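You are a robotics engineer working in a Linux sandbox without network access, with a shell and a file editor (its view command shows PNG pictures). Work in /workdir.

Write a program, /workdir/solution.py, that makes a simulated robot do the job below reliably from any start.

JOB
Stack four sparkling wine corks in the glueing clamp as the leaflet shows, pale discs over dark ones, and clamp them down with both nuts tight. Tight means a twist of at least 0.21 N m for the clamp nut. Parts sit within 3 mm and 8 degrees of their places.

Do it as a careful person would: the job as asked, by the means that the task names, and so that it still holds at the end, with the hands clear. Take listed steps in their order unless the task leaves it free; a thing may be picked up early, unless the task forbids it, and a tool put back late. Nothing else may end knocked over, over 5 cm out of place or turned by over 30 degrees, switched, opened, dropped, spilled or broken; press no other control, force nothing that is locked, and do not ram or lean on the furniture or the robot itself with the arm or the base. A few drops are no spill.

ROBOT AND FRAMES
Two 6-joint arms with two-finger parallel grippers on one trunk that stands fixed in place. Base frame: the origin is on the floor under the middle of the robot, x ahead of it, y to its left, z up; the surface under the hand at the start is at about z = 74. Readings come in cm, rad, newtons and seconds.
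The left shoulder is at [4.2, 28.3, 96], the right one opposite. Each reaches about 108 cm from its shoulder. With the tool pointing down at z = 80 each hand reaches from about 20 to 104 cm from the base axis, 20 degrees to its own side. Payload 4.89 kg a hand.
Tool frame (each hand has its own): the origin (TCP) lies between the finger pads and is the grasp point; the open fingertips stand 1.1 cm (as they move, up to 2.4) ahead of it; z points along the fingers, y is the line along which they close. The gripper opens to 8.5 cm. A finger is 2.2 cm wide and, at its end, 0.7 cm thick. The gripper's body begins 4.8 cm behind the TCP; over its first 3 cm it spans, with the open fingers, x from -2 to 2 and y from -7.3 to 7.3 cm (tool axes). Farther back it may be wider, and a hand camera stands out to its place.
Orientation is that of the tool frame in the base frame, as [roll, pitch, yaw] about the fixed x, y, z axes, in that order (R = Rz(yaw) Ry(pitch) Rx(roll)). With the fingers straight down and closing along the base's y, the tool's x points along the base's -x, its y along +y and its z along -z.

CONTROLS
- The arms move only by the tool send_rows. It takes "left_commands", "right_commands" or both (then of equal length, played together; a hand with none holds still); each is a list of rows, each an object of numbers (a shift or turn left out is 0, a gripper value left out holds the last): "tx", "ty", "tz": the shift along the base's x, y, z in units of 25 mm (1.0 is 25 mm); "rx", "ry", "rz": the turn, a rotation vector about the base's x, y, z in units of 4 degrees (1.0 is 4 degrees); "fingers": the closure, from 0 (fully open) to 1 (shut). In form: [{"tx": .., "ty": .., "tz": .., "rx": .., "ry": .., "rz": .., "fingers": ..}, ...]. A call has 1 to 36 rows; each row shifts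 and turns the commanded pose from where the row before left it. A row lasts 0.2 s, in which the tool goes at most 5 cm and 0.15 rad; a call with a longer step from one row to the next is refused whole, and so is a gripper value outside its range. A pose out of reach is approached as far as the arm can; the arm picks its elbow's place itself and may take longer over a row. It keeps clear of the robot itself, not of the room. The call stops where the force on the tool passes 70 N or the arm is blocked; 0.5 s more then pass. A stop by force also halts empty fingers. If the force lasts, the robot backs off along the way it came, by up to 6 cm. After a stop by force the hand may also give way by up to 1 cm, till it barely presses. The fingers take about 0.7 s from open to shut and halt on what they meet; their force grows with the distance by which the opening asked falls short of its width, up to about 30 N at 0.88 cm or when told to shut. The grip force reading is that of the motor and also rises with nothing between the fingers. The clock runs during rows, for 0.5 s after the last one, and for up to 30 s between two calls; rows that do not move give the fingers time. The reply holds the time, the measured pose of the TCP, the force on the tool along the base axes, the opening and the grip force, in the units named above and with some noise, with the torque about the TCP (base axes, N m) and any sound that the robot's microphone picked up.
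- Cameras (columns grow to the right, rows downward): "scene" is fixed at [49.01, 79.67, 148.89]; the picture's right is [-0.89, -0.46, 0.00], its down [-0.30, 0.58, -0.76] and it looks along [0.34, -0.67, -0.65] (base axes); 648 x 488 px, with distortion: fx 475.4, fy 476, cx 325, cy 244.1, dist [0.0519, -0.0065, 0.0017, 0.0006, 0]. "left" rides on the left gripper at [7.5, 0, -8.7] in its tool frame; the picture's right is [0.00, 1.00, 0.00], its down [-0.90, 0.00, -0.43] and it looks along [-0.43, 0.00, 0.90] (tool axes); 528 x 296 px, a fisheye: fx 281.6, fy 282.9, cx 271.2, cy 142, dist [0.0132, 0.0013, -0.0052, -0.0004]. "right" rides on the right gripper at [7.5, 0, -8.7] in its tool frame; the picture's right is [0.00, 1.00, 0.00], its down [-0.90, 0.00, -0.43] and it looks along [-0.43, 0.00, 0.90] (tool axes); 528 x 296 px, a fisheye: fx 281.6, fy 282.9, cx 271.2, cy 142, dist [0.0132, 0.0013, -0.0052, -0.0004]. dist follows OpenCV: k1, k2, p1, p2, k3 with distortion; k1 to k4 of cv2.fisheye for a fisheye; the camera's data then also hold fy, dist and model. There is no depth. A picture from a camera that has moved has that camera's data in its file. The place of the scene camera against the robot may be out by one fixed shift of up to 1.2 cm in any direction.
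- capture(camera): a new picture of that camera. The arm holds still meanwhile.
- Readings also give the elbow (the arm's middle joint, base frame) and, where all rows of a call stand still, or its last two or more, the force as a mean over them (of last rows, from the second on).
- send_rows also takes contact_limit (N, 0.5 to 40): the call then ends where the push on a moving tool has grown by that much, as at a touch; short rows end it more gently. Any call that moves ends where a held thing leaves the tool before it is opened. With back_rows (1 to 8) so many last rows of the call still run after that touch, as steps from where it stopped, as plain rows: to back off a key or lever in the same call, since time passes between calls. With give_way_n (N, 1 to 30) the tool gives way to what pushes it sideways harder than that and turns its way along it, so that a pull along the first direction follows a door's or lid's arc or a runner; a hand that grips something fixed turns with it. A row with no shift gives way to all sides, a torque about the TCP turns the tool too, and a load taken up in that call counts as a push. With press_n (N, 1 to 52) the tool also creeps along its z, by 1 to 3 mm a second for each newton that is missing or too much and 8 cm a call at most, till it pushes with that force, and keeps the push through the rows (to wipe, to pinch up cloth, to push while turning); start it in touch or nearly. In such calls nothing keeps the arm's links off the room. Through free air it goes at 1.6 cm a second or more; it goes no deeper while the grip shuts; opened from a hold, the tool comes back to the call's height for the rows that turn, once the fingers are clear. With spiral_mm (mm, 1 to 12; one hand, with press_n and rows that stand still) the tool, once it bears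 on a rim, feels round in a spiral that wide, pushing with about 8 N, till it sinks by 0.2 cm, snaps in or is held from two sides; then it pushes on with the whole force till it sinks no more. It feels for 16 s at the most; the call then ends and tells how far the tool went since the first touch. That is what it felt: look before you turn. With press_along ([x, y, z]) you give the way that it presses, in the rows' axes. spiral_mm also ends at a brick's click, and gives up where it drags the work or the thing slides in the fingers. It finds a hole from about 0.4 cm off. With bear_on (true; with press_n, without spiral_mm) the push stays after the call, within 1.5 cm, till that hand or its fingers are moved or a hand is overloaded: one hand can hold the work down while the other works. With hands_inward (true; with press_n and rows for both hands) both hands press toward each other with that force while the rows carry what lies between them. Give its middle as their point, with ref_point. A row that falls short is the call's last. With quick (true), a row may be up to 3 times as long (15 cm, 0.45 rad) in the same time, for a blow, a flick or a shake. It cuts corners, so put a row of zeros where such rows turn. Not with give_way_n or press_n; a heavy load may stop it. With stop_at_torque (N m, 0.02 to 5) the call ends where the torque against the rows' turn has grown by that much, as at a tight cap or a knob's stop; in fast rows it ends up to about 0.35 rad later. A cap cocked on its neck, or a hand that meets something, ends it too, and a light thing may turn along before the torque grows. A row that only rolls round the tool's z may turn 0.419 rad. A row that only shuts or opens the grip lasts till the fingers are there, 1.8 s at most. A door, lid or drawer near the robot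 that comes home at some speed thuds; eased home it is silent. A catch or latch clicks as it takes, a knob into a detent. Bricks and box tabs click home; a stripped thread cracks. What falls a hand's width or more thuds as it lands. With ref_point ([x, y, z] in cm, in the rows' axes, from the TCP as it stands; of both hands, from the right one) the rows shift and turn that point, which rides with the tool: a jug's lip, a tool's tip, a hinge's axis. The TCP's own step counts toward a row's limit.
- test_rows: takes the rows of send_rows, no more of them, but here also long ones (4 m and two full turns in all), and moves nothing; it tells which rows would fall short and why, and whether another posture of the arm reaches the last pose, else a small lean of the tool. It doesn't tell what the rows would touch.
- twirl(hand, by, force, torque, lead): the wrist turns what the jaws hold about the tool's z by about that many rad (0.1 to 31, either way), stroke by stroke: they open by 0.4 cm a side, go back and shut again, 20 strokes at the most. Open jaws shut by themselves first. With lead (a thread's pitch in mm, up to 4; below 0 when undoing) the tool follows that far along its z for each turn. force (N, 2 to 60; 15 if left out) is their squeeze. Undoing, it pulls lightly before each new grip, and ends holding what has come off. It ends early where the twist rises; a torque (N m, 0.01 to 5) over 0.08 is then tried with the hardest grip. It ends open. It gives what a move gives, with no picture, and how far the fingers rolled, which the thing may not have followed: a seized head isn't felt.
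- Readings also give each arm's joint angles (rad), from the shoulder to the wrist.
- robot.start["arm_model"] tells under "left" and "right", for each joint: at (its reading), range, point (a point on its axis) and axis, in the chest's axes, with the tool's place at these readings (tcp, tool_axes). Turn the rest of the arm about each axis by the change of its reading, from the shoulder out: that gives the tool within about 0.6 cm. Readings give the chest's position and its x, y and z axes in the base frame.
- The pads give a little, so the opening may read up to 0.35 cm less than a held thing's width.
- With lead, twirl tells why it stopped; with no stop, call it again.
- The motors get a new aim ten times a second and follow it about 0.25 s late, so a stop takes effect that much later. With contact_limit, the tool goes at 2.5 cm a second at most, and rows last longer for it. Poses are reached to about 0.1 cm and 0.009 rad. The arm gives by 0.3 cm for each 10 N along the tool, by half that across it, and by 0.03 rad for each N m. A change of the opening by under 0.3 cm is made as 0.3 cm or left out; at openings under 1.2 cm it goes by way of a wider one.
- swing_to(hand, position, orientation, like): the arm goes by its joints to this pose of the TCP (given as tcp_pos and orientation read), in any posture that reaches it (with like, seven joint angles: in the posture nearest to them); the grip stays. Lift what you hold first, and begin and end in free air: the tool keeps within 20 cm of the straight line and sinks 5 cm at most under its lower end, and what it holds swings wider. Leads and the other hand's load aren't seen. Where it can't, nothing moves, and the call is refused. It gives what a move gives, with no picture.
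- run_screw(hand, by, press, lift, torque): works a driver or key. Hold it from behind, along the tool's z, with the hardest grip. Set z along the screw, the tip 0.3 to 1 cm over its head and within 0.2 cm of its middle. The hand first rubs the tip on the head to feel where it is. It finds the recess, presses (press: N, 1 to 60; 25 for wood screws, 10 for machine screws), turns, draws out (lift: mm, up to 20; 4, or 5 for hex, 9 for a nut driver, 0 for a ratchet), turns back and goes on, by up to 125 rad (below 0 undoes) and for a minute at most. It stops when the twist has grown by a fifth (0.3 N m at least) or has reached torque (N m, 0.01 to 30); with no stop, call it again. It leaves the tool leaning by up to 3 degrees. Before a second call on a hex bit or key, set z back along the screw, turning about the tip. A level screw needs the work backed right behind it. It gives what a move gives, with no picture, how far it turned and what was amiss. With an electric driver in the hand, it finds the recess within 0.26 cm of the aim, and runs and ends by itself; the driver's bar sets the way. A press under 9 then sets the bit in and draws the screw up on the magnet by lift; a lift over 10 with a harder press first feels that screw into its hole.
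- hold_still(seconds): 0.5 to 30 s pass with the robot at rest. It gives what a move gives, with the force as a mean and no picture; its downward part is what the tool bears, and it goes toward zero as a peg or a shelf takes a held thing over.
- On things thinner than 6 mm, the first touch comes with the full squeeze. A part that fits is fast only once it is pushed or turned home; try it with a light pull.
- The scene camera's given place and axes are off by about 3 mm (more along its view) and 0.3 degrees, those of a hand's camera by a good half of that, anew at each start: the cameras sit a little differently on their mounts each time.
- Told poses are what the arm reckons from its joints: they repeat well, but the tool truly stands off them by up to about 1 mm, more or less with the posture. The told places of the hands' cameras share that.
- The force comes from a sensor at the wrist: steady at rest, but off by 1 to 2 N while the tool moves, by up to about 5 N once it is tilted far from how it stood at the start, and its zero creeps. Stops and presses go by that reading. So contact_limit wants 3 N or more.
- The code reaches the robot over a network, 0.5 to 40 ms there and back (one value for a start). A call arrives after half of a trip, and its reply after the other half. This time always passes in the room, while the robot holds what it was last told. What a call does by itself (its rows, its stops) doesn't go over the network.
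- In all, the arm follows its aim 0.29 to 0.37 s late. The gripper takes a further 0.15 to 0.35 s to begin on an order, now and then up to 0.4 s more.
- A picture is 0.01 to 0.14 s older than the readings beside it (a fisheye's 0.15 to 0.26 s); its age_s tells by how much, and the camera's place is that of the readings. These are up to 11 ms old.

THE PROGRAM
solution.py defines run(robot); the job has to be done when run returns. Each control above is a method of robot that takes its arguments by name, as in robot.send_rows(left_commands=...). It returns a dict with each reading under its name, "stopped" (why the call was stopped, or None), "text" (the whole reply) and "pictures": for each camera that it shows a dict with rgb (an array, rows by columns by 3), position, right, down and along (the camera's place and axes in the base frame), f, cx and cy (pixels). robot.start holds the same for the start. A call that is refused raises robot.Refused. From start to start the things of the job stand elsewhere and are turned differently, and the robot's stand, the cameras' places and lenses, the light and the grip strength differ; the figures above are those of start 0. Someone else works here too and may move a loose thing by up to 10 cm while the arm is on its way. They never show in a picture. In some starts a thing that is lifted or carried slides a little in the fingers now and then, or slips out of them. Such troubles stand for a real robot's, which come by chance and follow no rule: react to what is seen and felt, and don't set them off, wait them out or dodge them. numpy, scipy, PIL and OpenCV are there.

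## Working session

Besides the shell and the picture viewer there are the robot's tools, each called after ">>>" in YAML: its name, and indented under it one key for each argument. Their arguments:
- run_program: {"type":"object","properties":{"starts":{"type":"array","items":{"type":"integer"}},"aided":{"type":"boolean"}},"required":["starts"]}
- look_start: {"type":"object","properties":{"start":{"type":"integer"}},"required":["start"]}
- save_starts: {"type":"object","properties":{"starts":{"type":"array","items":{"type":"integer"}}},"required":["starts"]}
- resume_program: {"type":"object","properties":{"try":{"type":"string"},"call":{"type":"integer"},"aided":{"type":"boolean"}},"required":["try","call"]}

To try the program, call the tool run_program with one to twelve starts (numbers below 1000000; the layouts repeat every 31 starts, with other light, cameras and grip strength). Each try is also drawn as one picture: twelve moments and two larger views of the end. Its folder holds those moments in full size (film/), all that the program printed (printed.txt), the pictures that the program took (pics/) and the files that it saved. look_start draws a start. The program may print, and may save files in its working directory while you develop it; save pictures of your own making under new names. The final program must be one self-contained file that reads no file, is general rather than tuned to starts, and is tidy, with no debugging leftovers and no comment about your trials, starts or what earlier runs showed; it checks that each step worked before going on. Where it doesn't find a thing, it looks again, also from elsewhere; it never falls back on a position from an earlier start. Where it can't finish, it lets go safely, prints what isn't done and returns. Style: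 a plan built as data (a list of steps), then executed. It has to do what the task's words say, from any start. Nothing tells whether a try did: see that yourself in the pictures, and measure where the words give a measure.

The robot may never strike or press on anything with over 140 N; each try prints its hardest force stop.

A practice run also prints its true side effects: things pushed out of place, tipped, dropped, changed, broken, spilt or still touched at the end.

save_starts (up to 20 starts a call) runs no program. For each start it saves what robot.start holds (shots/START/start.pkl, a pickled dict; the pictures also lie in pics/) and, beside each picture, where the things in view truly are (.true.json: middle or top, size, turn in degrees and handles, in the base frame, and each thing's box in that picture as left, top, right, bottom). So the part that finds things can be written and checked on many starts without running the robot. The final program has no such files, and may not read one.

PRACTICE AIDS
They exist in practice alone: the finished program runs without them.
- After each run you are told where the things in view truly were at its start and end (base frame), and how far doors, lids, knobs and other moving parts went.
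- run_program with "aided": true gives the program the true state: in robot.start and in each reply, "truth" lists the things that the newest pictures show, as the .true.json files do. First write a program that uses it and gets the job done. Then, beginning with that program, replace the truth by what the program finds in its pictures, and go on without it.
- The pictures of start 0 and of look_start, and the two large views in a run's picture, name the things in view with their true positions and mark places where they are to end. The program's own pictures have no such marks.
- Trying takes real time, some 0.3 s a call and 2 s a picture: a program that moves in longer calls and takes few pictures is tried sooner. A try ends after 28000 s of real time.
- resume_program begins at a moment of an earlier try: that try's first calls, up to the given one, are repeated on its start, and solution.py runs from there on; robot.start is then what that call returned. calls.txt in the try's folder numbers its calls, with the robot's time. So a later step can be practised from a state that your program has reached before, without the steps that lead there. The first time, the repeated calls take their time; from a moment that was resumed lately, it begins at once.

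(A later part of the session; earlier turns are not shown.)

View /workdir/tmp/m0.png

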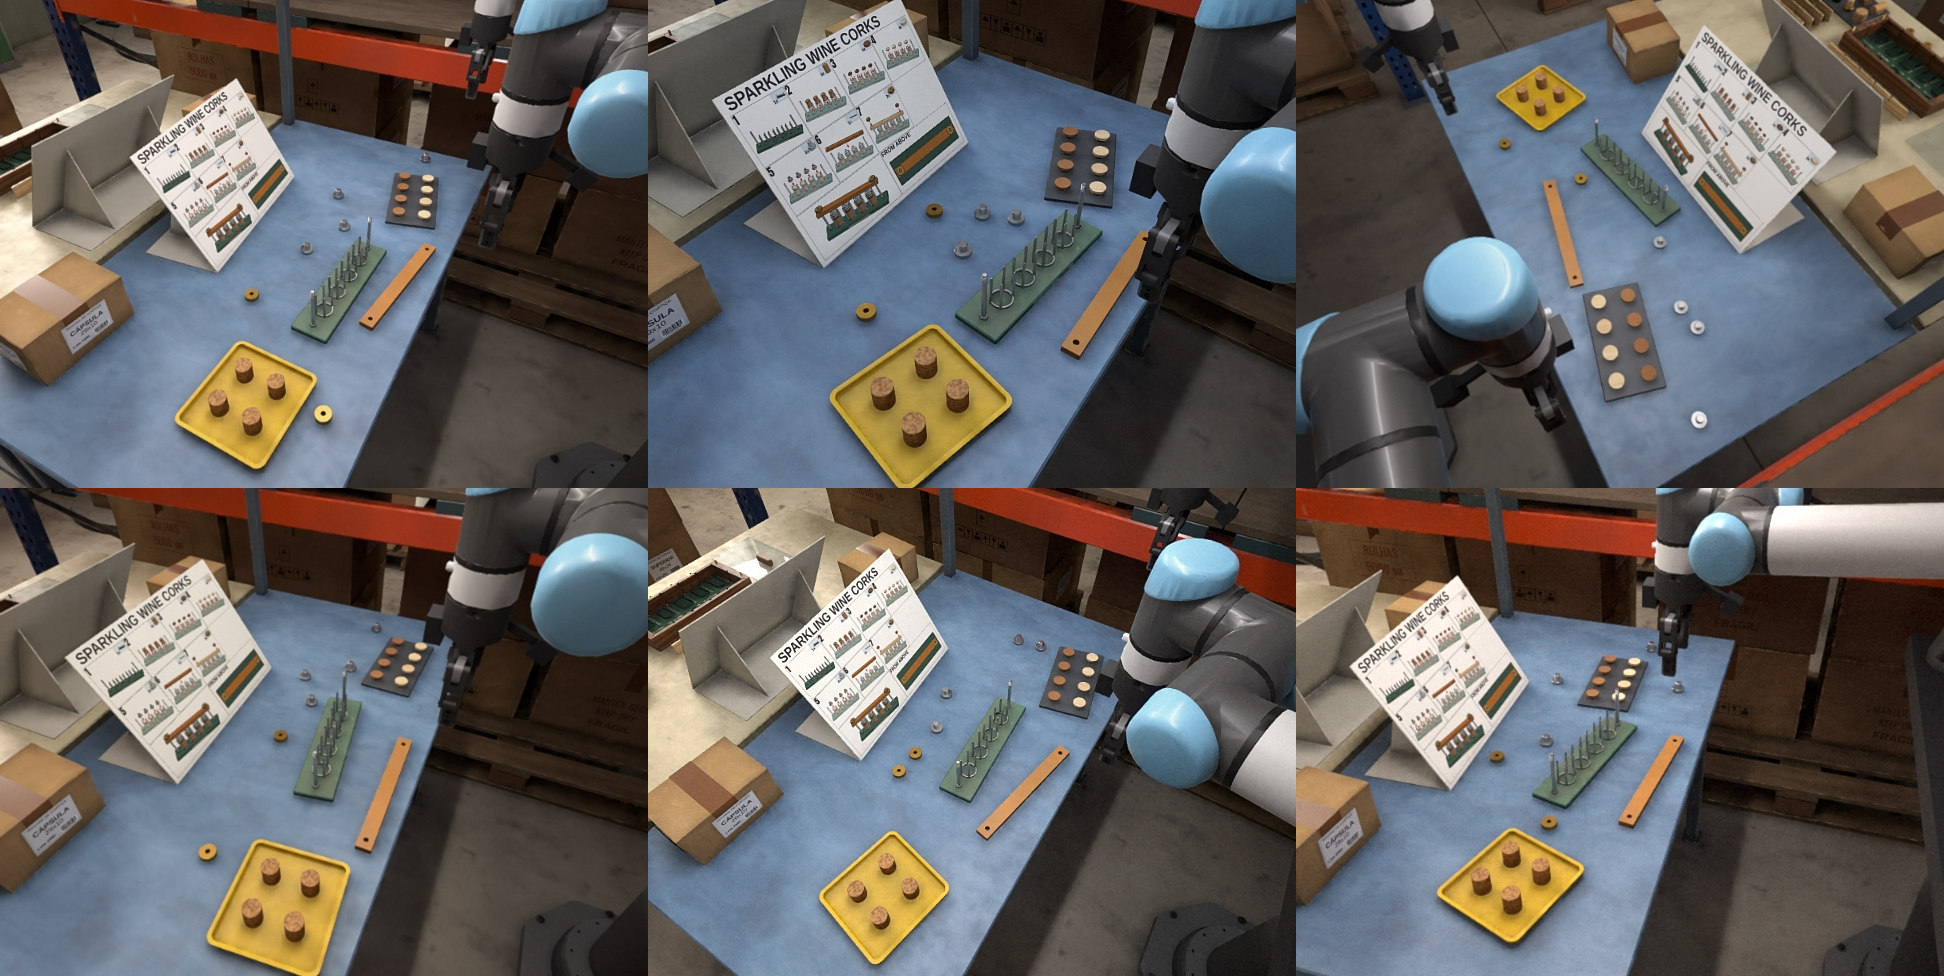

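View /workdir/tmp/m6.png

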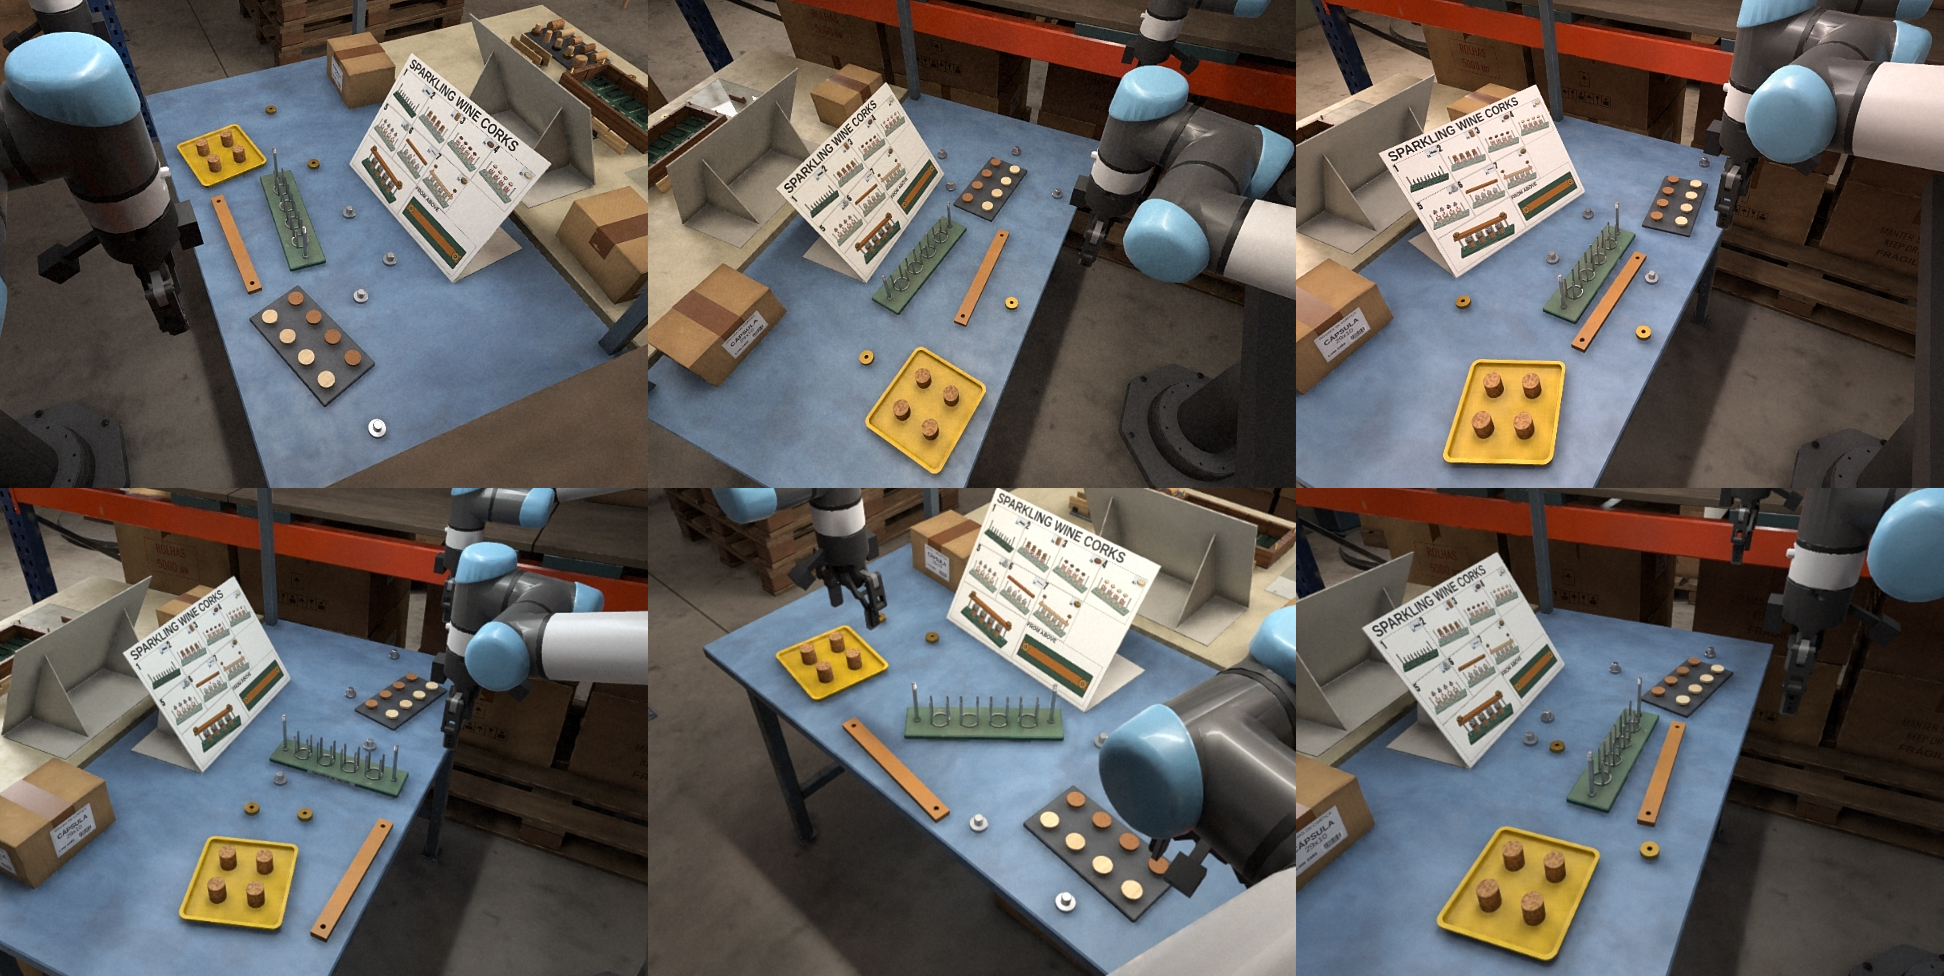

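```bash
cd /workdir && python3 -c "
import cv2,numpy as np
ims=[cv2.resize(cv2.imread(f'shots/{i}/pics/000_scene.png'),None,fx=.62,fy=.62,interpolation=cv2.INTER_AREA) for i in range(12,31)]
for i,im in enumerate(ims): cv2.putText(im,str(i+12),(5,25),0,0.8,(0,255,255),2)
ims.append(np.zeros_like(ims[0]))
cv2.imwrite('tmp/m.png',np.vstack([np.hstack(ims[k:k+5]) for k in range(0,20,5)]))
"
python3 -c "
import json,pickle,collections
for i in range(31):
    T={}
    for c in ['scene','left','right']:
        for t in json.load(open(f'shots/{i}/pics/000_{c}.true.json'))['things']:
            T[(t['name'],tuple(t['centre']))]=t
    d=collections.defaultdict(list)
    for (n,c),t in T.items(): d[n].append(t)
    print(i,{n:len(l) for n,l in d.items() if n not in ('clamp base','cork body','dark cork disc','pale cork disc')},[(t['centre'][:2],t['yaw']) for t in d['clamp base']],[t['centre'][:2] for t in d['press pad']] if i>19 else '')
"
```

```text
0 {'press pad': 3} [([77.8, 15.3], 89.0)] 
1 {'press pad': 3} [([77.4, 7.1], -95.0)] 
2 {'press pad': 3} [([95.6, 12.4], 101.0)] 
3 {'press pad': 3} [([79.7, 9.4], -81.0)] 
4 {'press pad': 3} [([81.8, 6.5], -86.0)] 
5 {'press pad': 3} [([81.9, 12.0], 78.0)] 
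6 {'press pad': 3} [([82.9, 7.6], -95.0)] 
7 {'press pad': 3} [([90.6, 15.9], 83.0)] 
8 {'press pad': 3} [([82.3, 11.1], -90.0)] 
9 {'press pad': 3} [([79.6, 7.2], -177.0)] 
10 {'press pad': 3} [([84.0, 8.3], 132.0)] 
11 {'press pad': 3} [([81.8, 9.9], -89.0)] 
12 {'press pad': 3} [([82.0, 8.4], 98.0)] 
13 {'press pad': 3} [([83.0, 10.0], -90.0)] 
14 {'press pad': 3} [([81.0, 14.3], -79.0)] 
15 {'press pad': 3} [([82.6, 11.4], -91.0)] 
16 {'press pad': 3} [([96.9, 9.7], 100.0)] 
17 {'press pad': 3} [([87.7, 3.6], 88.0)] 
18 {'press pad': 3} [([85.7, 9.8], -124.0)] 
19 {'press pad': 3} [([92.3, 10.7], -58.0)] 
20 {'press pad': 3} [([83.2, 8.2], -90.0)] [[93.3, 5.1], [91.7, 16.9], [98.7, -6.1]]
21 {'press pad': 3} [([92.0, 15.0], -92.0)] [[87.1, -31.7], [100.8, -4.0], [85.5, -4.9]]
22 {'press pad': 3} [([78.2, 12.0], -93.0)] [[93.8, 13.4], [89.0, -22.8], [87.7, 3.4]]
23 {'press pad': 3} [([88.6, 14.1], 142.0)] [[64.4, -21.7], [65.2, -32.6], [90.5, -21.0]]
24 {'press pad': 3} [([94.3, 8.4], -75.0)] [[95.7, -20.5], [92.0, -43.7], [82.4, 0.2]]
25 {'press pad': 3} [([91.0, 5.4], -83.0)] [[100.3, -17.0], [63.4, -27.1], [90.7, -31.1]]
26 {'press pad': 3} [([84.4, 12.0], -90.0)] [[78.3, -41.3], [71.6, 7.4], [66.7, -3.9]]
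27 {'press pad': 3} [([90.9, 5.6], -85.0)] [[78.8, 1.8], [94.4, -36.2], [64.5, -9.7]]
28 {'press pad': 3} [([84.6, 19.4], -179.0)] [[97.5, -35.4], [76.6, 3.3], [63.5, -22.5]]
29 {'press pad': 3} [([86.0, 20.4], 170.0)] [[84.4, 7.2], [91.2, -0.4], [91.7, -27.1]]
30 {'press pad': 3} [([84.9, 21.7], 179.0)] [[69.1, -42.0], [81.5, -41.3], [66.7, -2.7]]
```

View /workdir/tmp/m.png

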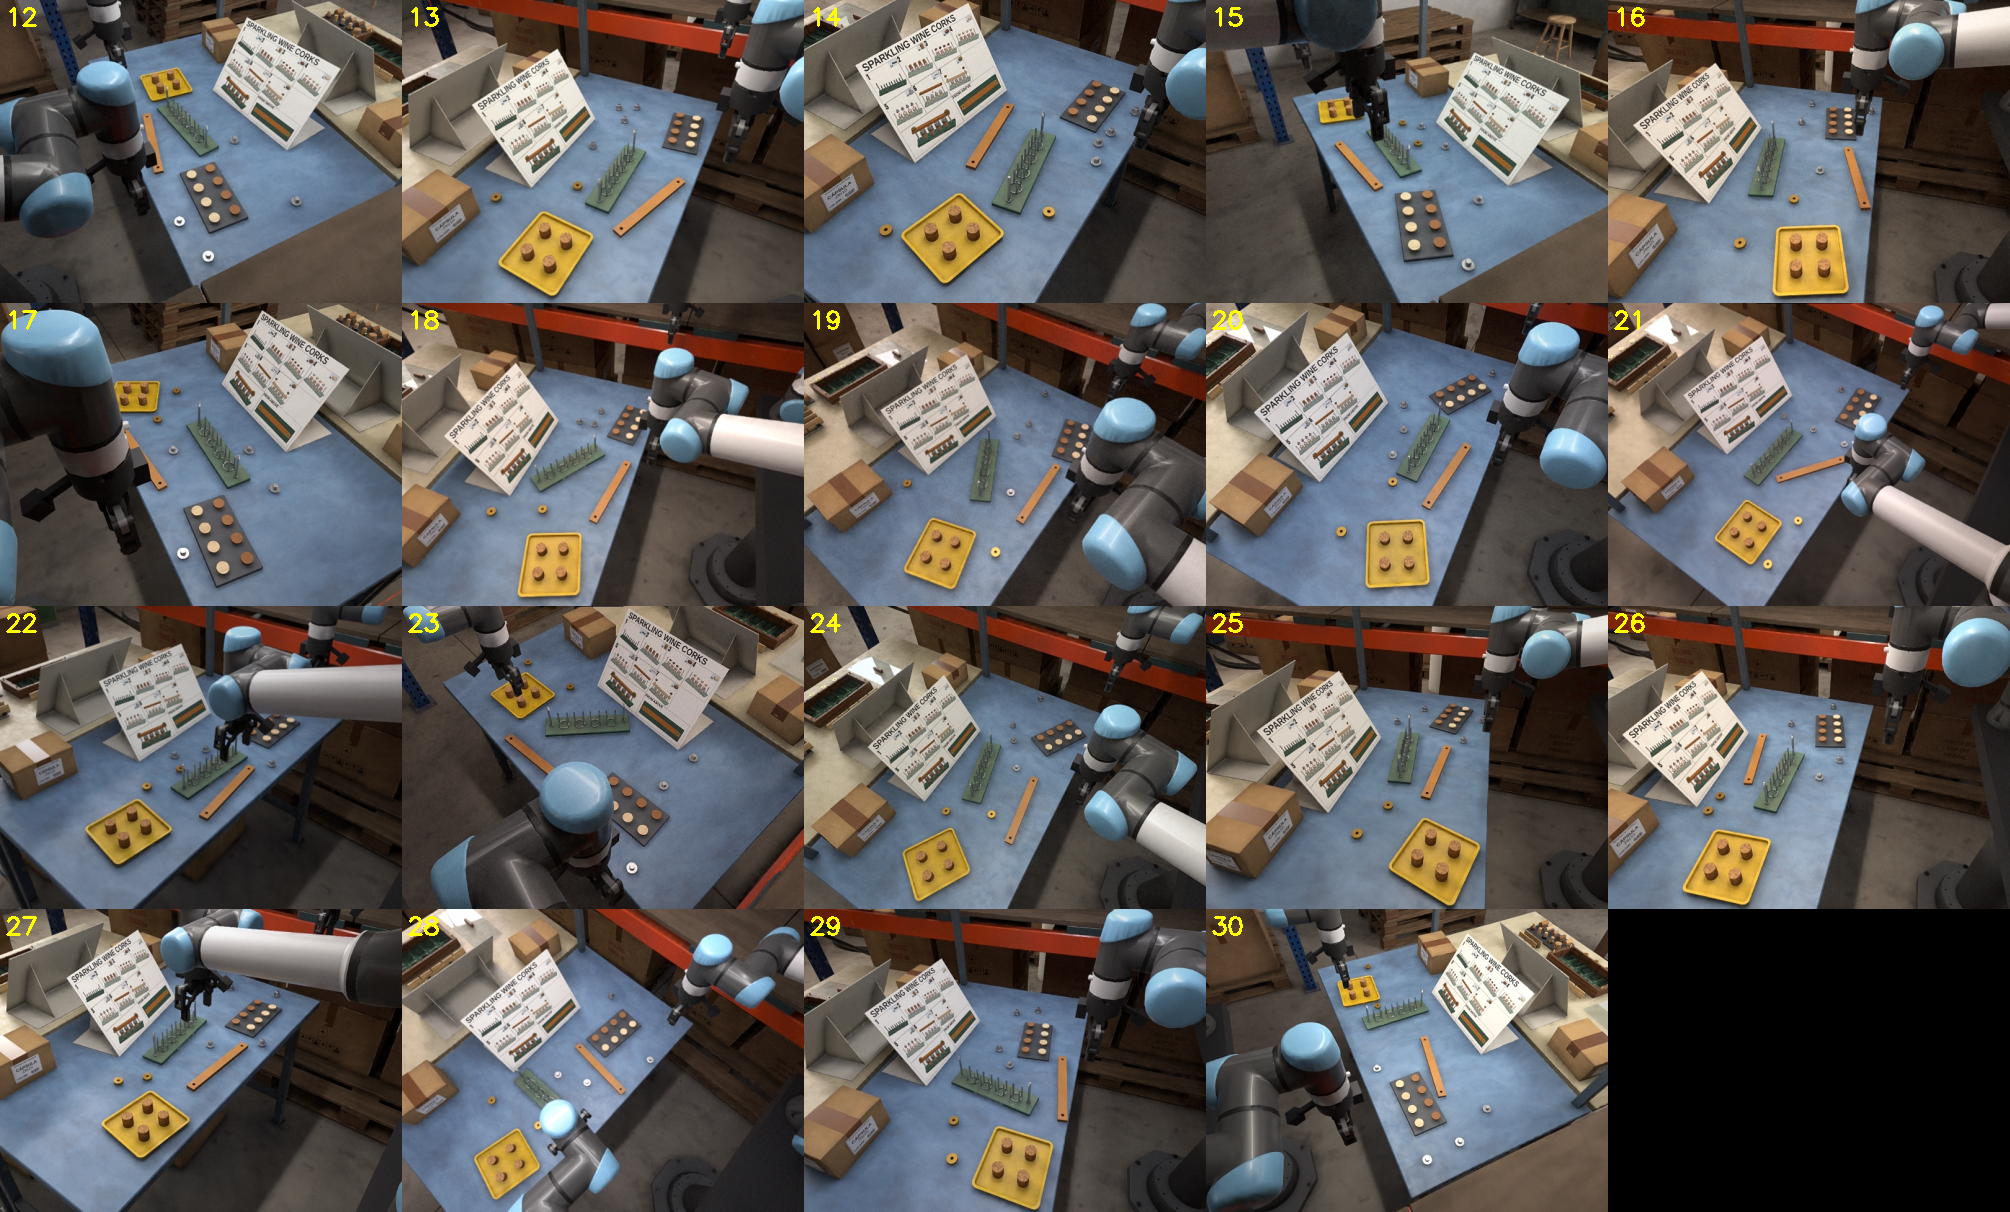

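```bash
mkdir -p /workdir/dev && cd /workdir && cat > dev/mini.py <<'EOF'
import math, pickle, time
import numpy as np
from scipy.spatial.transform import Rotation as Rot
DOWN=np.diag([-1.,1.,-1.])
def Rz(a): return Rot.from_euler('z',a,degrees=True).as_matrix()
def ori(yaw=0,pitch=0): return Rz(yaw)@Rot.from_euler('y',-pitch,degrees=True).as_matrix()@DOWN
class M:
    def __init__(s,robot):
        s.r=robot; s.last=robot.start; s.shots=[]
    def pose(s,h):
        return np.array(s.last[h+'_tcp_pos']),Rot.from_euler('xyz',s.last[h+'_orientation']).as_matrix()
    def rows(s,h,p,R,step=4.0,rstep=0.13,f=None):
        p0,R0=s.pose(h)
        d=np.array(p,float)-p0; w=Rot.from_matrix((R if R is not None else R0)@R0.T).as_rotvec()
        n=max(1,math.ceil(np.linalg.norm(d)/step),math.ceil(np.linalg.norm(w)/rstep))
        d=d/n/2.5; w=np.degrees(w)/n/4
        row=dict(tx=d[0],ty=d[1],tz=d[2],rx=w[0],ry=w[1],rz=w[2])
        row={k:float(v) for k,v in row.items()}
        if f is not None: row['fingers']=f
        return [dict(row) for _ in range(n)]
    def send(s,h,rows,**k):
        for i in range(0,len(rows),36):
            s.last=s.r.send_rows(**{h+'_commands':rows[i:i+36]},**k)
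            if s.last['stopped']: print('stopped',s.last['stopped']); break
        return s.last
    def go(s,h,p,R=None,step=4.0,f=None,rstep=0.13,**k):
        s.send(h,s.rows(h,p,R,step,rstep,f),**k)
        return s.last
    def grip(s,h,w):
        return s.send(h,[dict(fingers=float(np.clip(1-w/8.5,0,1)))])
    def show(s,h,t=''):
        L=s.last
        print(t,'t',L['clock'],L[h+'_tcp_pos'],L[h+'_orientation'],'F',L[h+'_contact_force'],'T',L[h+'_torque'],'w',L[h+'_grip_width'],L[h+'_gripper_force'],L['stopped'])
    def shot(s,c,name=''):
        r=s.r.capture(camera=c)
        p=dict(r['pictures'][c]); p['name']=name; p['cam']=c
        for k in r:
            if k not in('pictures','text','truth'): p['r_'+k]=r[k]
        p['truth']=r.get('truth')
        s.shots.append(p); pickle.dump(s.shots,open('shots.pkl','wb'))
        return p
EOF
cat dev/mini.py > solution.py; cat >> solution.py <<'EOF'
def run(robot):
    m=M(robot)
    print([a for a in dir(robot) if not a.startswith('_')])
    t=time.time()
    r=m.go('left',[78,15,100],ori(0)); print(r['text']); print(r.keys(), r['pictures'].keys()); print(time.time()-t)
    m.shot('left','base top'); print(time.time()-t)
    m.go('left',[82,15,90],ori(0)); m.show('left'); m.shot('left','b1')
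    m.go('left',[82,24,89],ori(0)); m.show('left'); m.shot('left','b2')
    m.go('left',[78,22,89],ori(90)); m.show('left'); m.shot('left','b3')
    m.go('left',[78,10,89],ori(90)); m.show('left'); m.shot('left','b4')
    m.go('left',[74,20,92],ori(0,25)); m.show('left'); m.shot('left','b5')
    m.go('left',[82,47,92],ori(0)); m.go('left',[82,47,82],ori(0));m.show('left'); m.shot('left','corks')
    m.go('left',[68,45,82],ori(0)); m.go('left',[68,45,77],ori(0));m.show('left'); m.shot('left','nut')
    m.go('left',[68,45,95],ori(0)); m.go('left',[66,15,95],ori(0)); m.shot('left','bar')
    m.go('left',[66,24,80],ori(0)); m.shot('left','bar end')
    m.go('left',[66,24,100],ori(0)); m.go('left',[86,13,100],ori(0,60)); m.show('left'); m.shot('left','leaflet')
    m.go('left',[60,35,105],ori(0))
    m.go('right',[78,-22,90],ori(0)); m.show('right'); m.shot('right','discs')
    m.go('right',[74,-20,80],ori(0)); m.show('right'); m.shot('right','discs2')
    m.go('right',[66,-20,80],ori(0,35)); m.show('right'); m.shot('right','discs3')
    m.go('right',[78.5,-43.7,80],ori(0)); m.show('right'); m.shot('right','pad')
    m.go('right',[74,-43.7,79],ori(0,35)); m.show('right'); m.shot('right','pad2')
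    m.go('right',[74,-43.7,95],ori(0))
    print(robot.test_rows(right_commands=m.rows('right',[100,-4,77],ori(0),step=100)))
    for w in (6,3,1,0):
        m.grip('right',w); m.show('right'); m.shot('right','w%d'%w)
    m.shot('scene')
    print(time.time()-t)
EOF
```

```text
(no output)
```

>>> run_program:
  starts: [0]
  aided: true

```text
start 0: the program ran to its end; ended at 46 s after 48 calls; force stops 0; side effects: none; picture: runs/003_start0/film.png
truly, at the start (base frame, cm): clamp base middle [77.8, 15.3, 79.5], turned 89.0 degrees; cork body middle [84.0, 43.1, 76.2], turned -91.0 degrees; dark cork disc middle [75.9, -13.7, 76.1], turned -75.0 degrees; pale cork disc middle [69.8, -15.3, 76.1], turned -75.0 degrees; press pad middle [93.6, -15.2, 75.2], turned 124.0 degrees; cork body middle [84.2, 50.3, 76.2], turned -91.0 degrees; dark cork disc middle [77.4, -19.1, 76.1], turned -75.0 degrees; pale cork disc middle [71.2, -20.7, 76.1], turned -75.0 degrees; press pad middle [78.5, -43.7, 75.2], turned -112.0 degrees; cork body middle [77.2, 43.3, 76.2], turned -91.0 degrees; dark cork disc middle [78.8, -24.5, 76.1], turned -75.0 degrees; pale cork disc middle [72.6, -26.2, 76.1], turned -75.0 degrees; press pad middle [90.5, 8.1, 75.2], turned 135.0 degrees; cork body middle [77.4, 50.5, 76.2], turned -91.0 degrees; dark cork disc middle [80.2, -29.9, 76.1], turned -75.0 degrees; pale cork disc middle [74.0, -31.6, 76.1], turned -75.0 degrees
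truly, at the end (base frame, cm): clamp base middle [77.8, 15.3, 79.5], turned 89.0 degrees; cork body middle [84.0, 43.1, 76.2], turned -91.0 degrees; dark cork disc middle [75.9, -13.7, 76.1], turned -75.0 degrees; pale cork disc middle [69.8, -15.3, 76.1], turned -75.0 degrees; press pad middle [93.6, -15.2, 75.2], turned 124.0 degrees; cork body middle [84.2, 50.3, 76.2], turned -91.0 degrees; dark cork disc middle [77.4, -19.1, 76.1], turned -75.0 degrees; pale cork disc middle [71.2, -20.7, 76.1], turned -75.0 degrees; press pad middle [78.5, -43.7, 75.2], turned -112.0 degrees; cork body middle [77.2, 43.3, 76.2], turned -91.0 degrees; dark cork disc middle [78.8, -24.5, 76.1], turned -75.0 degrees; pale cork disc middle [72.6, -26.2, 76.1], turned -75.0 degrees; press pad middle [90.5, 8.1, 75.2], turned 135.0 degrees; cork body middle [77.4, 50.5, 76.2], turned -91.0 degrees; dark cork disc middle [80.2, -29.9, 76.1], turned -75.0 degrees; pale cork disc middle [74.0, -31.6, 76.1], turned -75.0 degrees
.0]}, {'name': 'cork body', 'centre': [84.0, 43.1, 76.2], 'size': [3.0, 3.0, 3.6], 'yaw': -91.0, 'tilt': 0, 'foot_top_z': [74.4, 78.0]}, {'name': 'dark cork disc', 'centre': [75.9, -13.7, 76.1], 'size': [3.0, 3.0, 0.6], 'yaw': -75.0, 'tilt': 0, 'foot_top_z': [75.8, 76.4]}, {'name': 'pale cork disc', 'centre': [69.8, -15.3, 76.1], 'size': [3.0, 3.0, 0.6], 'yaw': -75.0, 'tilt': 0, 'foot_top_z': [75.8, 76.4]}, {'name': 'press pad', 'centre': [93.6, -15.2, 75.2], 'size': [3.0, 3.0, 2.4], 'yaw': 124.0, 'tilt': 0, 'foot_top_z': [74.0, 76.4]}, {'name': 'cork body', 'centre': [84.2, 50.3, 76.2], 'size': [3.0, 3.0, 3.6], 'yaw': -91.0, 'tilt': 0, 'foot_top_z': [74.4, 78.0]}, {'name': 'dark cork disc', 'centre': [77.4, -19.1, 76.1], 'size': [3.0, 3.0, 0.6], 'yaw': -75.0, 'tilt':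 0, 'foot_top_z': [75.8, 76.4]}, {'name': 'pale cork disc', 'centre': [71.2, -20.7, 76.1], 'size': [3.0, 3.0, 0.6], 'yaw': -75.0, 'tilt': 0, 'foot_top_z': [75.8, 76.4]}, {'name': 'press pad', 'centre': [78.5, -43.7, 75.2], 'size': [3.0, 3.0, 2.4], 'yaw': -112.0, 'tilt': 0, 'foot_top_z': [74.0, 76.4]}, {'name': 'cork body', 'centre': [77.2, 43.3, 76.2], 'size': [3.0, 3.0, 3.6], 'yaw': -91.0, 'tilt': 0, 'foot_top_z': [74.4, 78.0]}, {'name': 'dark cork disc', 'centre': [78.8, -24.5, 76.1], 'size': [3.0, 3.0, 0.6], 'yaw': -75.0, 'tilt': 0, 'foot_top_z': [75.8, 76.4]}, {'name': 'pale cork disc', 'centre': [72.6, -26.2, 76.1], 'size': [3.0, 3.0, 0.6], 'yaw': -75.0, 'tilt': 0, 'foot_top_z': [75.8, 76.4]}, {'name': 'press pad', 'centre': [90.5, 8.1, 75.2], 'size': [3.0, 3.0, 2.4], 'yaw': 135.0, 'tilt': 0, 'foot_top_z': [74.0, 76.4]}, {'name': 'cork body', 'centre': [77.4, 50.5, 76.2], 'size': [3.0, 3.0, 3.6], 'yaw': -91.0, 'tilt': 0, 'foot_top_z': [74.4, 78.0]}, {'name': 'dark cork disc', 'centre': [80.2, -29.9, 76.1], 'size': [3.0, 3.0, 0.6], 'yaw': -75.0, 'tilt': 0, 'foot_top_z': [75.8, 76.4]}, {'name': 'pale cork disc', 'centre': [74.0, -31.6, 76.1], 'size': [3.0, 3.0, 0.6], 'yaw': -75.0, 'tilt': 0, 'foot_top_z': [75.8, 76.4]}], 'pictures': {}}
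 t 41.5 [75.27, -37.8, 80.67] [3.142, 0.211, -3.135] F [-0.4, 0.2, -1.0] T [-0.05, -0.09, 0.0] w 6.04 0.1 None
 t 42.9 [75.27, -37.8, 80.67] [3.142, 0.211, -3.135] F [-0.4, 0.3, -1.0] T [-0.06, -0.1, -0.01] w 3.04 0.0 None
 t 44.2 [75.27, -37.8, 80.67] [3.142, 0.211, -3.135] F [-0.4, 0.1, -0.8] T [-0.04, -0.1, 0.0] w 1.04 0.1 None
 t 45.4 [75.27, -37.8, 80.67] [3.142, 0.211, -3.135] F [-0.4, 0.3, -1.1] T [-0.06, -0.1, 0.0] w 0.0 22.1 None
42.946571826934814
```

```bash
cd /workdir/runs/003_start0 && ls . pics film; cut -c1-420 printed.txt; cat calls.txt | cut -c1-200 | tail -22
```

```text
.:
calls.txt
film
film.png
pics
printed.txt
shots.pkl
solution.py

film:
00_0s.png
01_8s.png
02_15s.png
03_15s.png
04_20s.png
05_26s.png
06_32s.png
07_38s.png
08_44s.png
09_44s.png
10_46s.png
11_46s.png

pics:
000_left.json
000_left.png
000_right.json
000_right.png
000_scene.json
000_scene.png
002_left.json
002_left.png
004_left.json
004_left.png
006_left.json
006_left.png
009_left.json
009_left.png
011_left.json
011_left.png
013_left.json
013_left.png
017_left.json
017_left.png
020_left.json
020_left.png
024_left.json
024_left.png
026_left.json
026_left.png
030_left.json
030_left.png
034_right.json
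034_right.png
036_right.json
036_right.png
038_right.json
038_right.png
041_right.json
041_right.png
043_right.json
043_right.png
047_right.json
047_right.png
049_right.json
049_right.png
052_right.json
052_right.png
054_right.json
054_right.png
055_scene.json
055_scene.png
['Refused', 'start']
clock: 2.2
left_tcp_pos: [77.95, 14.94, 99.93]
left_orientation: [3.14, -0.002, 3.141]
left_contact_force: [-0.2, -0.3, 0.6]
left_torque: [0.03, -0.02, 0.0]
left_grip_width: 8.52
left_gripper_force: 0.1
left_joint angles: [0.185, 0.684, 0.0, 1.009, 1.689, 1.571, 0.183]
left_elbow: [32.32, 36.42, 128.91]
right_tcp_pos: [65.75, -26.72, 105.67]
right_orientation: [3.142, 0.0, -3.142]
right_contact_force: [0.2, -0.2, 0.5]
right_torque: [0.02, 0.04, 0.0]
right_grip_width: 8.52
right_gripper_force: 0.0
right_joint angles: [0.031, 0.278, 0.0, 1.473, 1.751, 1.571, 0.031]
right_elbow: [17.59, -40.91, 136.89]
left joints allow a turn about the tool's z of: [3.142, -2.793]
chest position: [-0.0, -0.01, 95.99]
chest axes: [[1.0, -0.0001, 0.0001], [0.0001, 1.0, 0.0], [-0.0001, 0.0, 1.0]]
dict_keys(['stopped', 'text', 'clock', 'left_tcp_pos', 'left_orientation', 'left_contact_force', 'left_torque', 'left_grip_width', 'left_gripper_force', 'left_joint angles', 'left_elbow', 'right_tcp_pos', 'right_orientation', 'right_contact_force', 'right_torque', 'right_grip_width', 'right_gripper_force', 'right_joint angles', 'right_elbow', "left joints allow a turn about the tool's z of", 'chest position', 'chest 
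1.1085915565490723
2.0816397666931152
 t 3.5 [82.0, 15.06, 90.07] [3.141, 0.0, 3.141] F [0.1, -0.4, 0.5] T [0.05, 0.01, 0.01] w 8.52 0.1 None
 t 4.7 [82.05, 24.07, 88.97] [-3.14, 0.0, 3.141] F [-0.1, -0.2, -0.1] T [0.03, -0.02, 0.0] w 8.52 0.2 None
 t 8.0 [77.96, 21.96, 88.89] [-3.138, 0.003, -1.566] F [0.3, -0.5, 0.1] T [0.06, 0.05, 0.0] w 8.52 0.0 None
 t 9.2 [78.03, 9.96, 89.05] [3.136, 0.003, -1.576] F [0.4, -0.5, 0.2] T [0.07, 0.07, 0.0] w 8.52 0.0 None
 t 12.5 [73.95, 19.94, 92.12] [-3.135, 0.438, -3.138] F [1.6, -0.5, 1.4] T [0.08, 0.28, -0.01] w 8.52 0.0 None
 t 16.0 [82.04, 47.03, 81.96] [-3.14, 0.002, -3.137] F [0.2, -0.8, 0.8] T [0.11, 0.02, 0.01] w 8.52 0.1 None
 t 18.5 [68.04, 45.03, 77.0] [3.139, 0.0, 3.14] F [-0.1, -0.4, 0.4] T [0.05, -0.02, 0.0] w 8.52 0.1 None
 t 28.1 [85.96, 12.92, 100.01] [3.13, 1.044, 3.131] F [2.0, -0.9, 2.7] T [0.07, 0.44, -0.02] w 8.52 0.1 None
 t 32.4 [77.92, -21.92, 90.03] [-3.14, -0.002, -3.142] F [0.0, -0.4, 0.3] T [0.05, -0.02, 0.0] w 8.52 0.0 None
 t 33.6 [74.04, -20.08, 80.01] [3.142, 0.0, -3.142] F [-0.1, -0.7, 0.0] T [0.1, -0.02, 0.02] w 8.52 0.2 None
 t 35.3 [66.0, -19.98, 80.02] [3.14, 0.609, -3.139] F [-0.3, 0.2, -3.2] T [-0.05, -0.34, -0.01] w 8.52 0.0 None
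stopped stopped in row 7 (right hand): the arm was blocked; the commanded pose is now the measured one
 t 38.0 [75.53, -36.65, 79.92] [3.142, 0.147, -3.14] F [-0.3, -0.2, -0.6] T [0.01, -0.07, 0.0] w 8.52 0.0 stopped in row 7 (right hand): the arm was blocked; the commanded pose is now the measured one
stopped stopped in row 3 (right hand): the arm was blocked; the commanded pose is now the measured one
 t 39.1 [75.43, -37.67, 79.81] [-3.14, 0.225, -3.136] F [-0.8, 0.7, -1.6] T [-0.11, -0.16, -0.02] w 8.52 0.1 stopped in row 3 (right hand): the arm was blocked; the commanded pose is now the measured one
stopped stopped in row 2 (right hand): the arm was blocked; the commanded pose is now the measured one
{'stopped': None, 'text': 'right hand would fall short: row 2 (row 2: joint 3 at its end (1 is at the shoulder); short by 9.4 cm and 0.035 rad; no clear posture reaches the last pose from here)', 'right hand would fall short': 'row 2 (row 2: joint 3 at its end (1 is at the shoulder); short by 9.4 cm and 0.035 rad; no clear posture reaches the last pose from here)', 'truth': [{'name': 'clamp base', 'centre': [77.8, 15
 t 41.5 [75.27, -37.8, 80.67] [3.142, 0.211, -3.135] F [-0.4, 0.2, -1.0] T [-0.05, -0.09, 0.0] w 6.04 0.1 None
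 t 42.9 [75.27, -37.8, 80.67] [3.142, 0.211, -3.135] F [-0.4, 0.3, -1.0] T [-0.06, -0.1, -0.01] w 3.04 0.0 None
 t 44.2 [75.27, -37.8, 80.67] [3.142, 0.211, -3.135] F [-0.4, 0.1, -0.8] T [-0.04, -0.1, 0.0] w 1.04 0.1 None
 t 45.4 [75.27, -37.8, 80.67] [3.142, 0.211, -3.135] F [-0.4, 0.3, -1.1] T [-0.06, -0.1, 0.0] w 0.0 22.1 None
42.946571826934814
27 30.6 s send_rows
28 32.4 s send_rows
29 32.4 s capture
30 33.6 s send_rows
31 33.7 s capture
32 35.3 s send_rows
33 35.3 s capture
34 38.0 s send_rows
35 38.1 s capture
36 39.1 s send_rows
37 39.1 s capture
38 40.0 s send_rows
39 40.0 s test_rows
40 41.5 s send_rows
41 41.5 s capture
42 42.9 s send_rows
43 43.0 s capture
44 44.2 s send_rows
45 44.2 s capture
46 45.4 s send_rows
47 45.5 s capture
48 45.5 s capture
```

View /workdir/runs/003_start0/film.png

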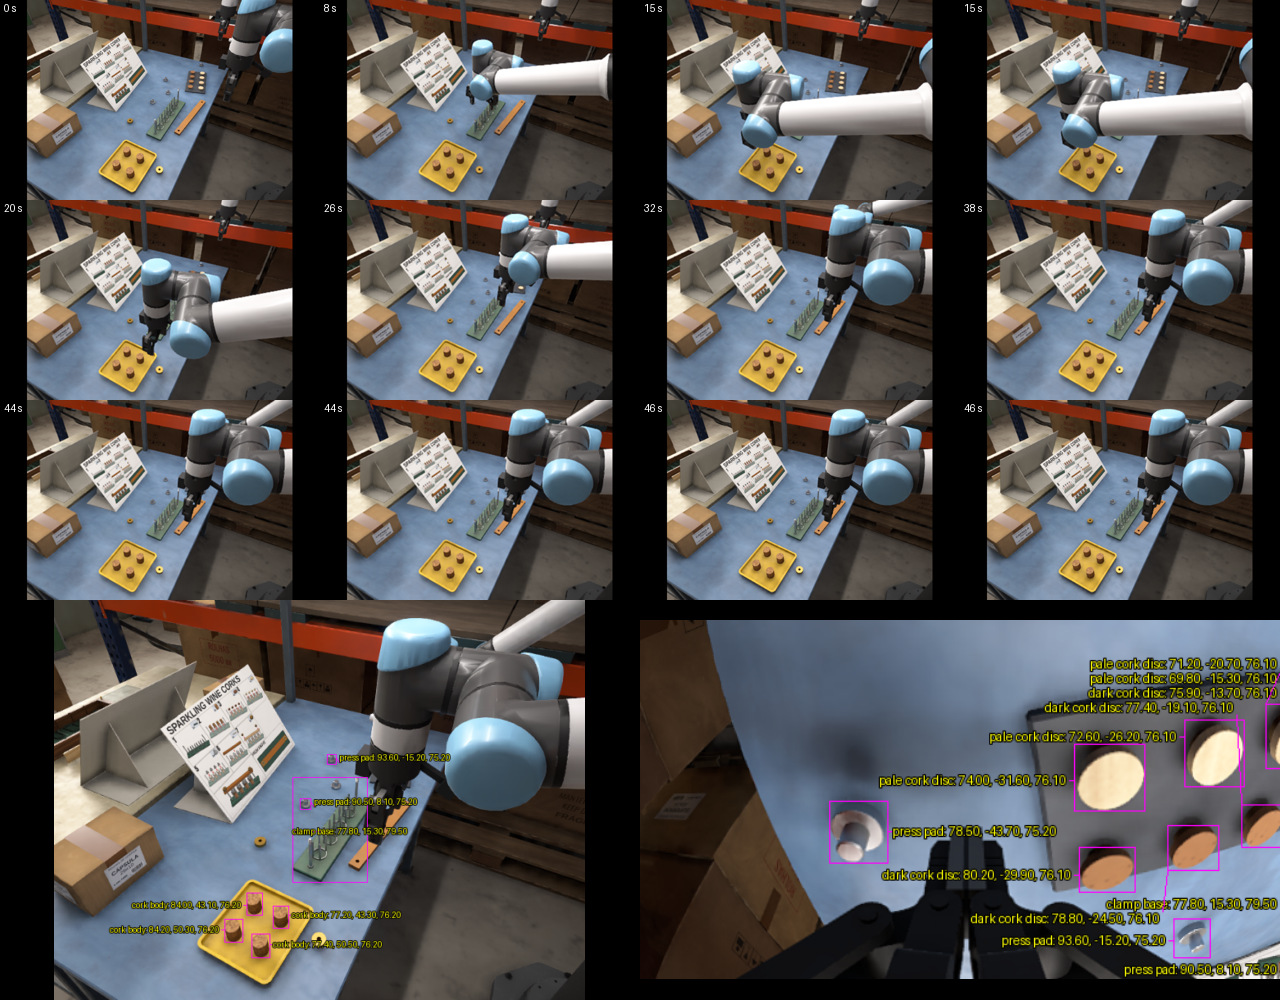

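```bash
cd /workdir && cat > dev/mont.py <<'EOF'
import cv2,sys,numpy as np
def mont(ims,cols,out,scale=1.0,labels=None):
    L=[]
    for k,i in enumerate(ims):
        if isinstance(i,str): lab=i.split('/')[-1]; i=cv2.imread(i)
        else: lab=None
        if labels: lab=labels[k]
        i=cv2.resize(i,None,fx=scale,fy=scale,interpolation=cv2.INTER_CUBIC if scale>=1 else cv2.INTER_AREA)
        if lab: cv2.putText(i,str(lab),(4,16),0,0.5,(0,255,255),1)
        L.append(i)
    h=max(i.shape[0] for i in L); w=max(i.shape[1] for i in L)
    L=[cv2.copyMakeBorder(i,0,h-i.shape[0],0,w-i.shape[1],0) for i in L]
    while len(L)%cols: L.append(np.zeros_like(L[0]))
    cv2.imwrite(out,np.vstack([np.hstack(L[k:k+cols]) for k in range(0,len(L),cols)]))
if __name__=='__main__':
    mont(sys.argv[4:],int(sys.argv[2]),sys.argv[1],float(sys.argv[3]))
EOF
P=runs/003_start0/pics; python3 dev/mont.py tmp/a.png 2 1.8 $P/002_left.png $P/004_left.png $P/006_left.png $P/009_left.png $P/011_left.png $P/013_left.png
```

```text
(no output)
```

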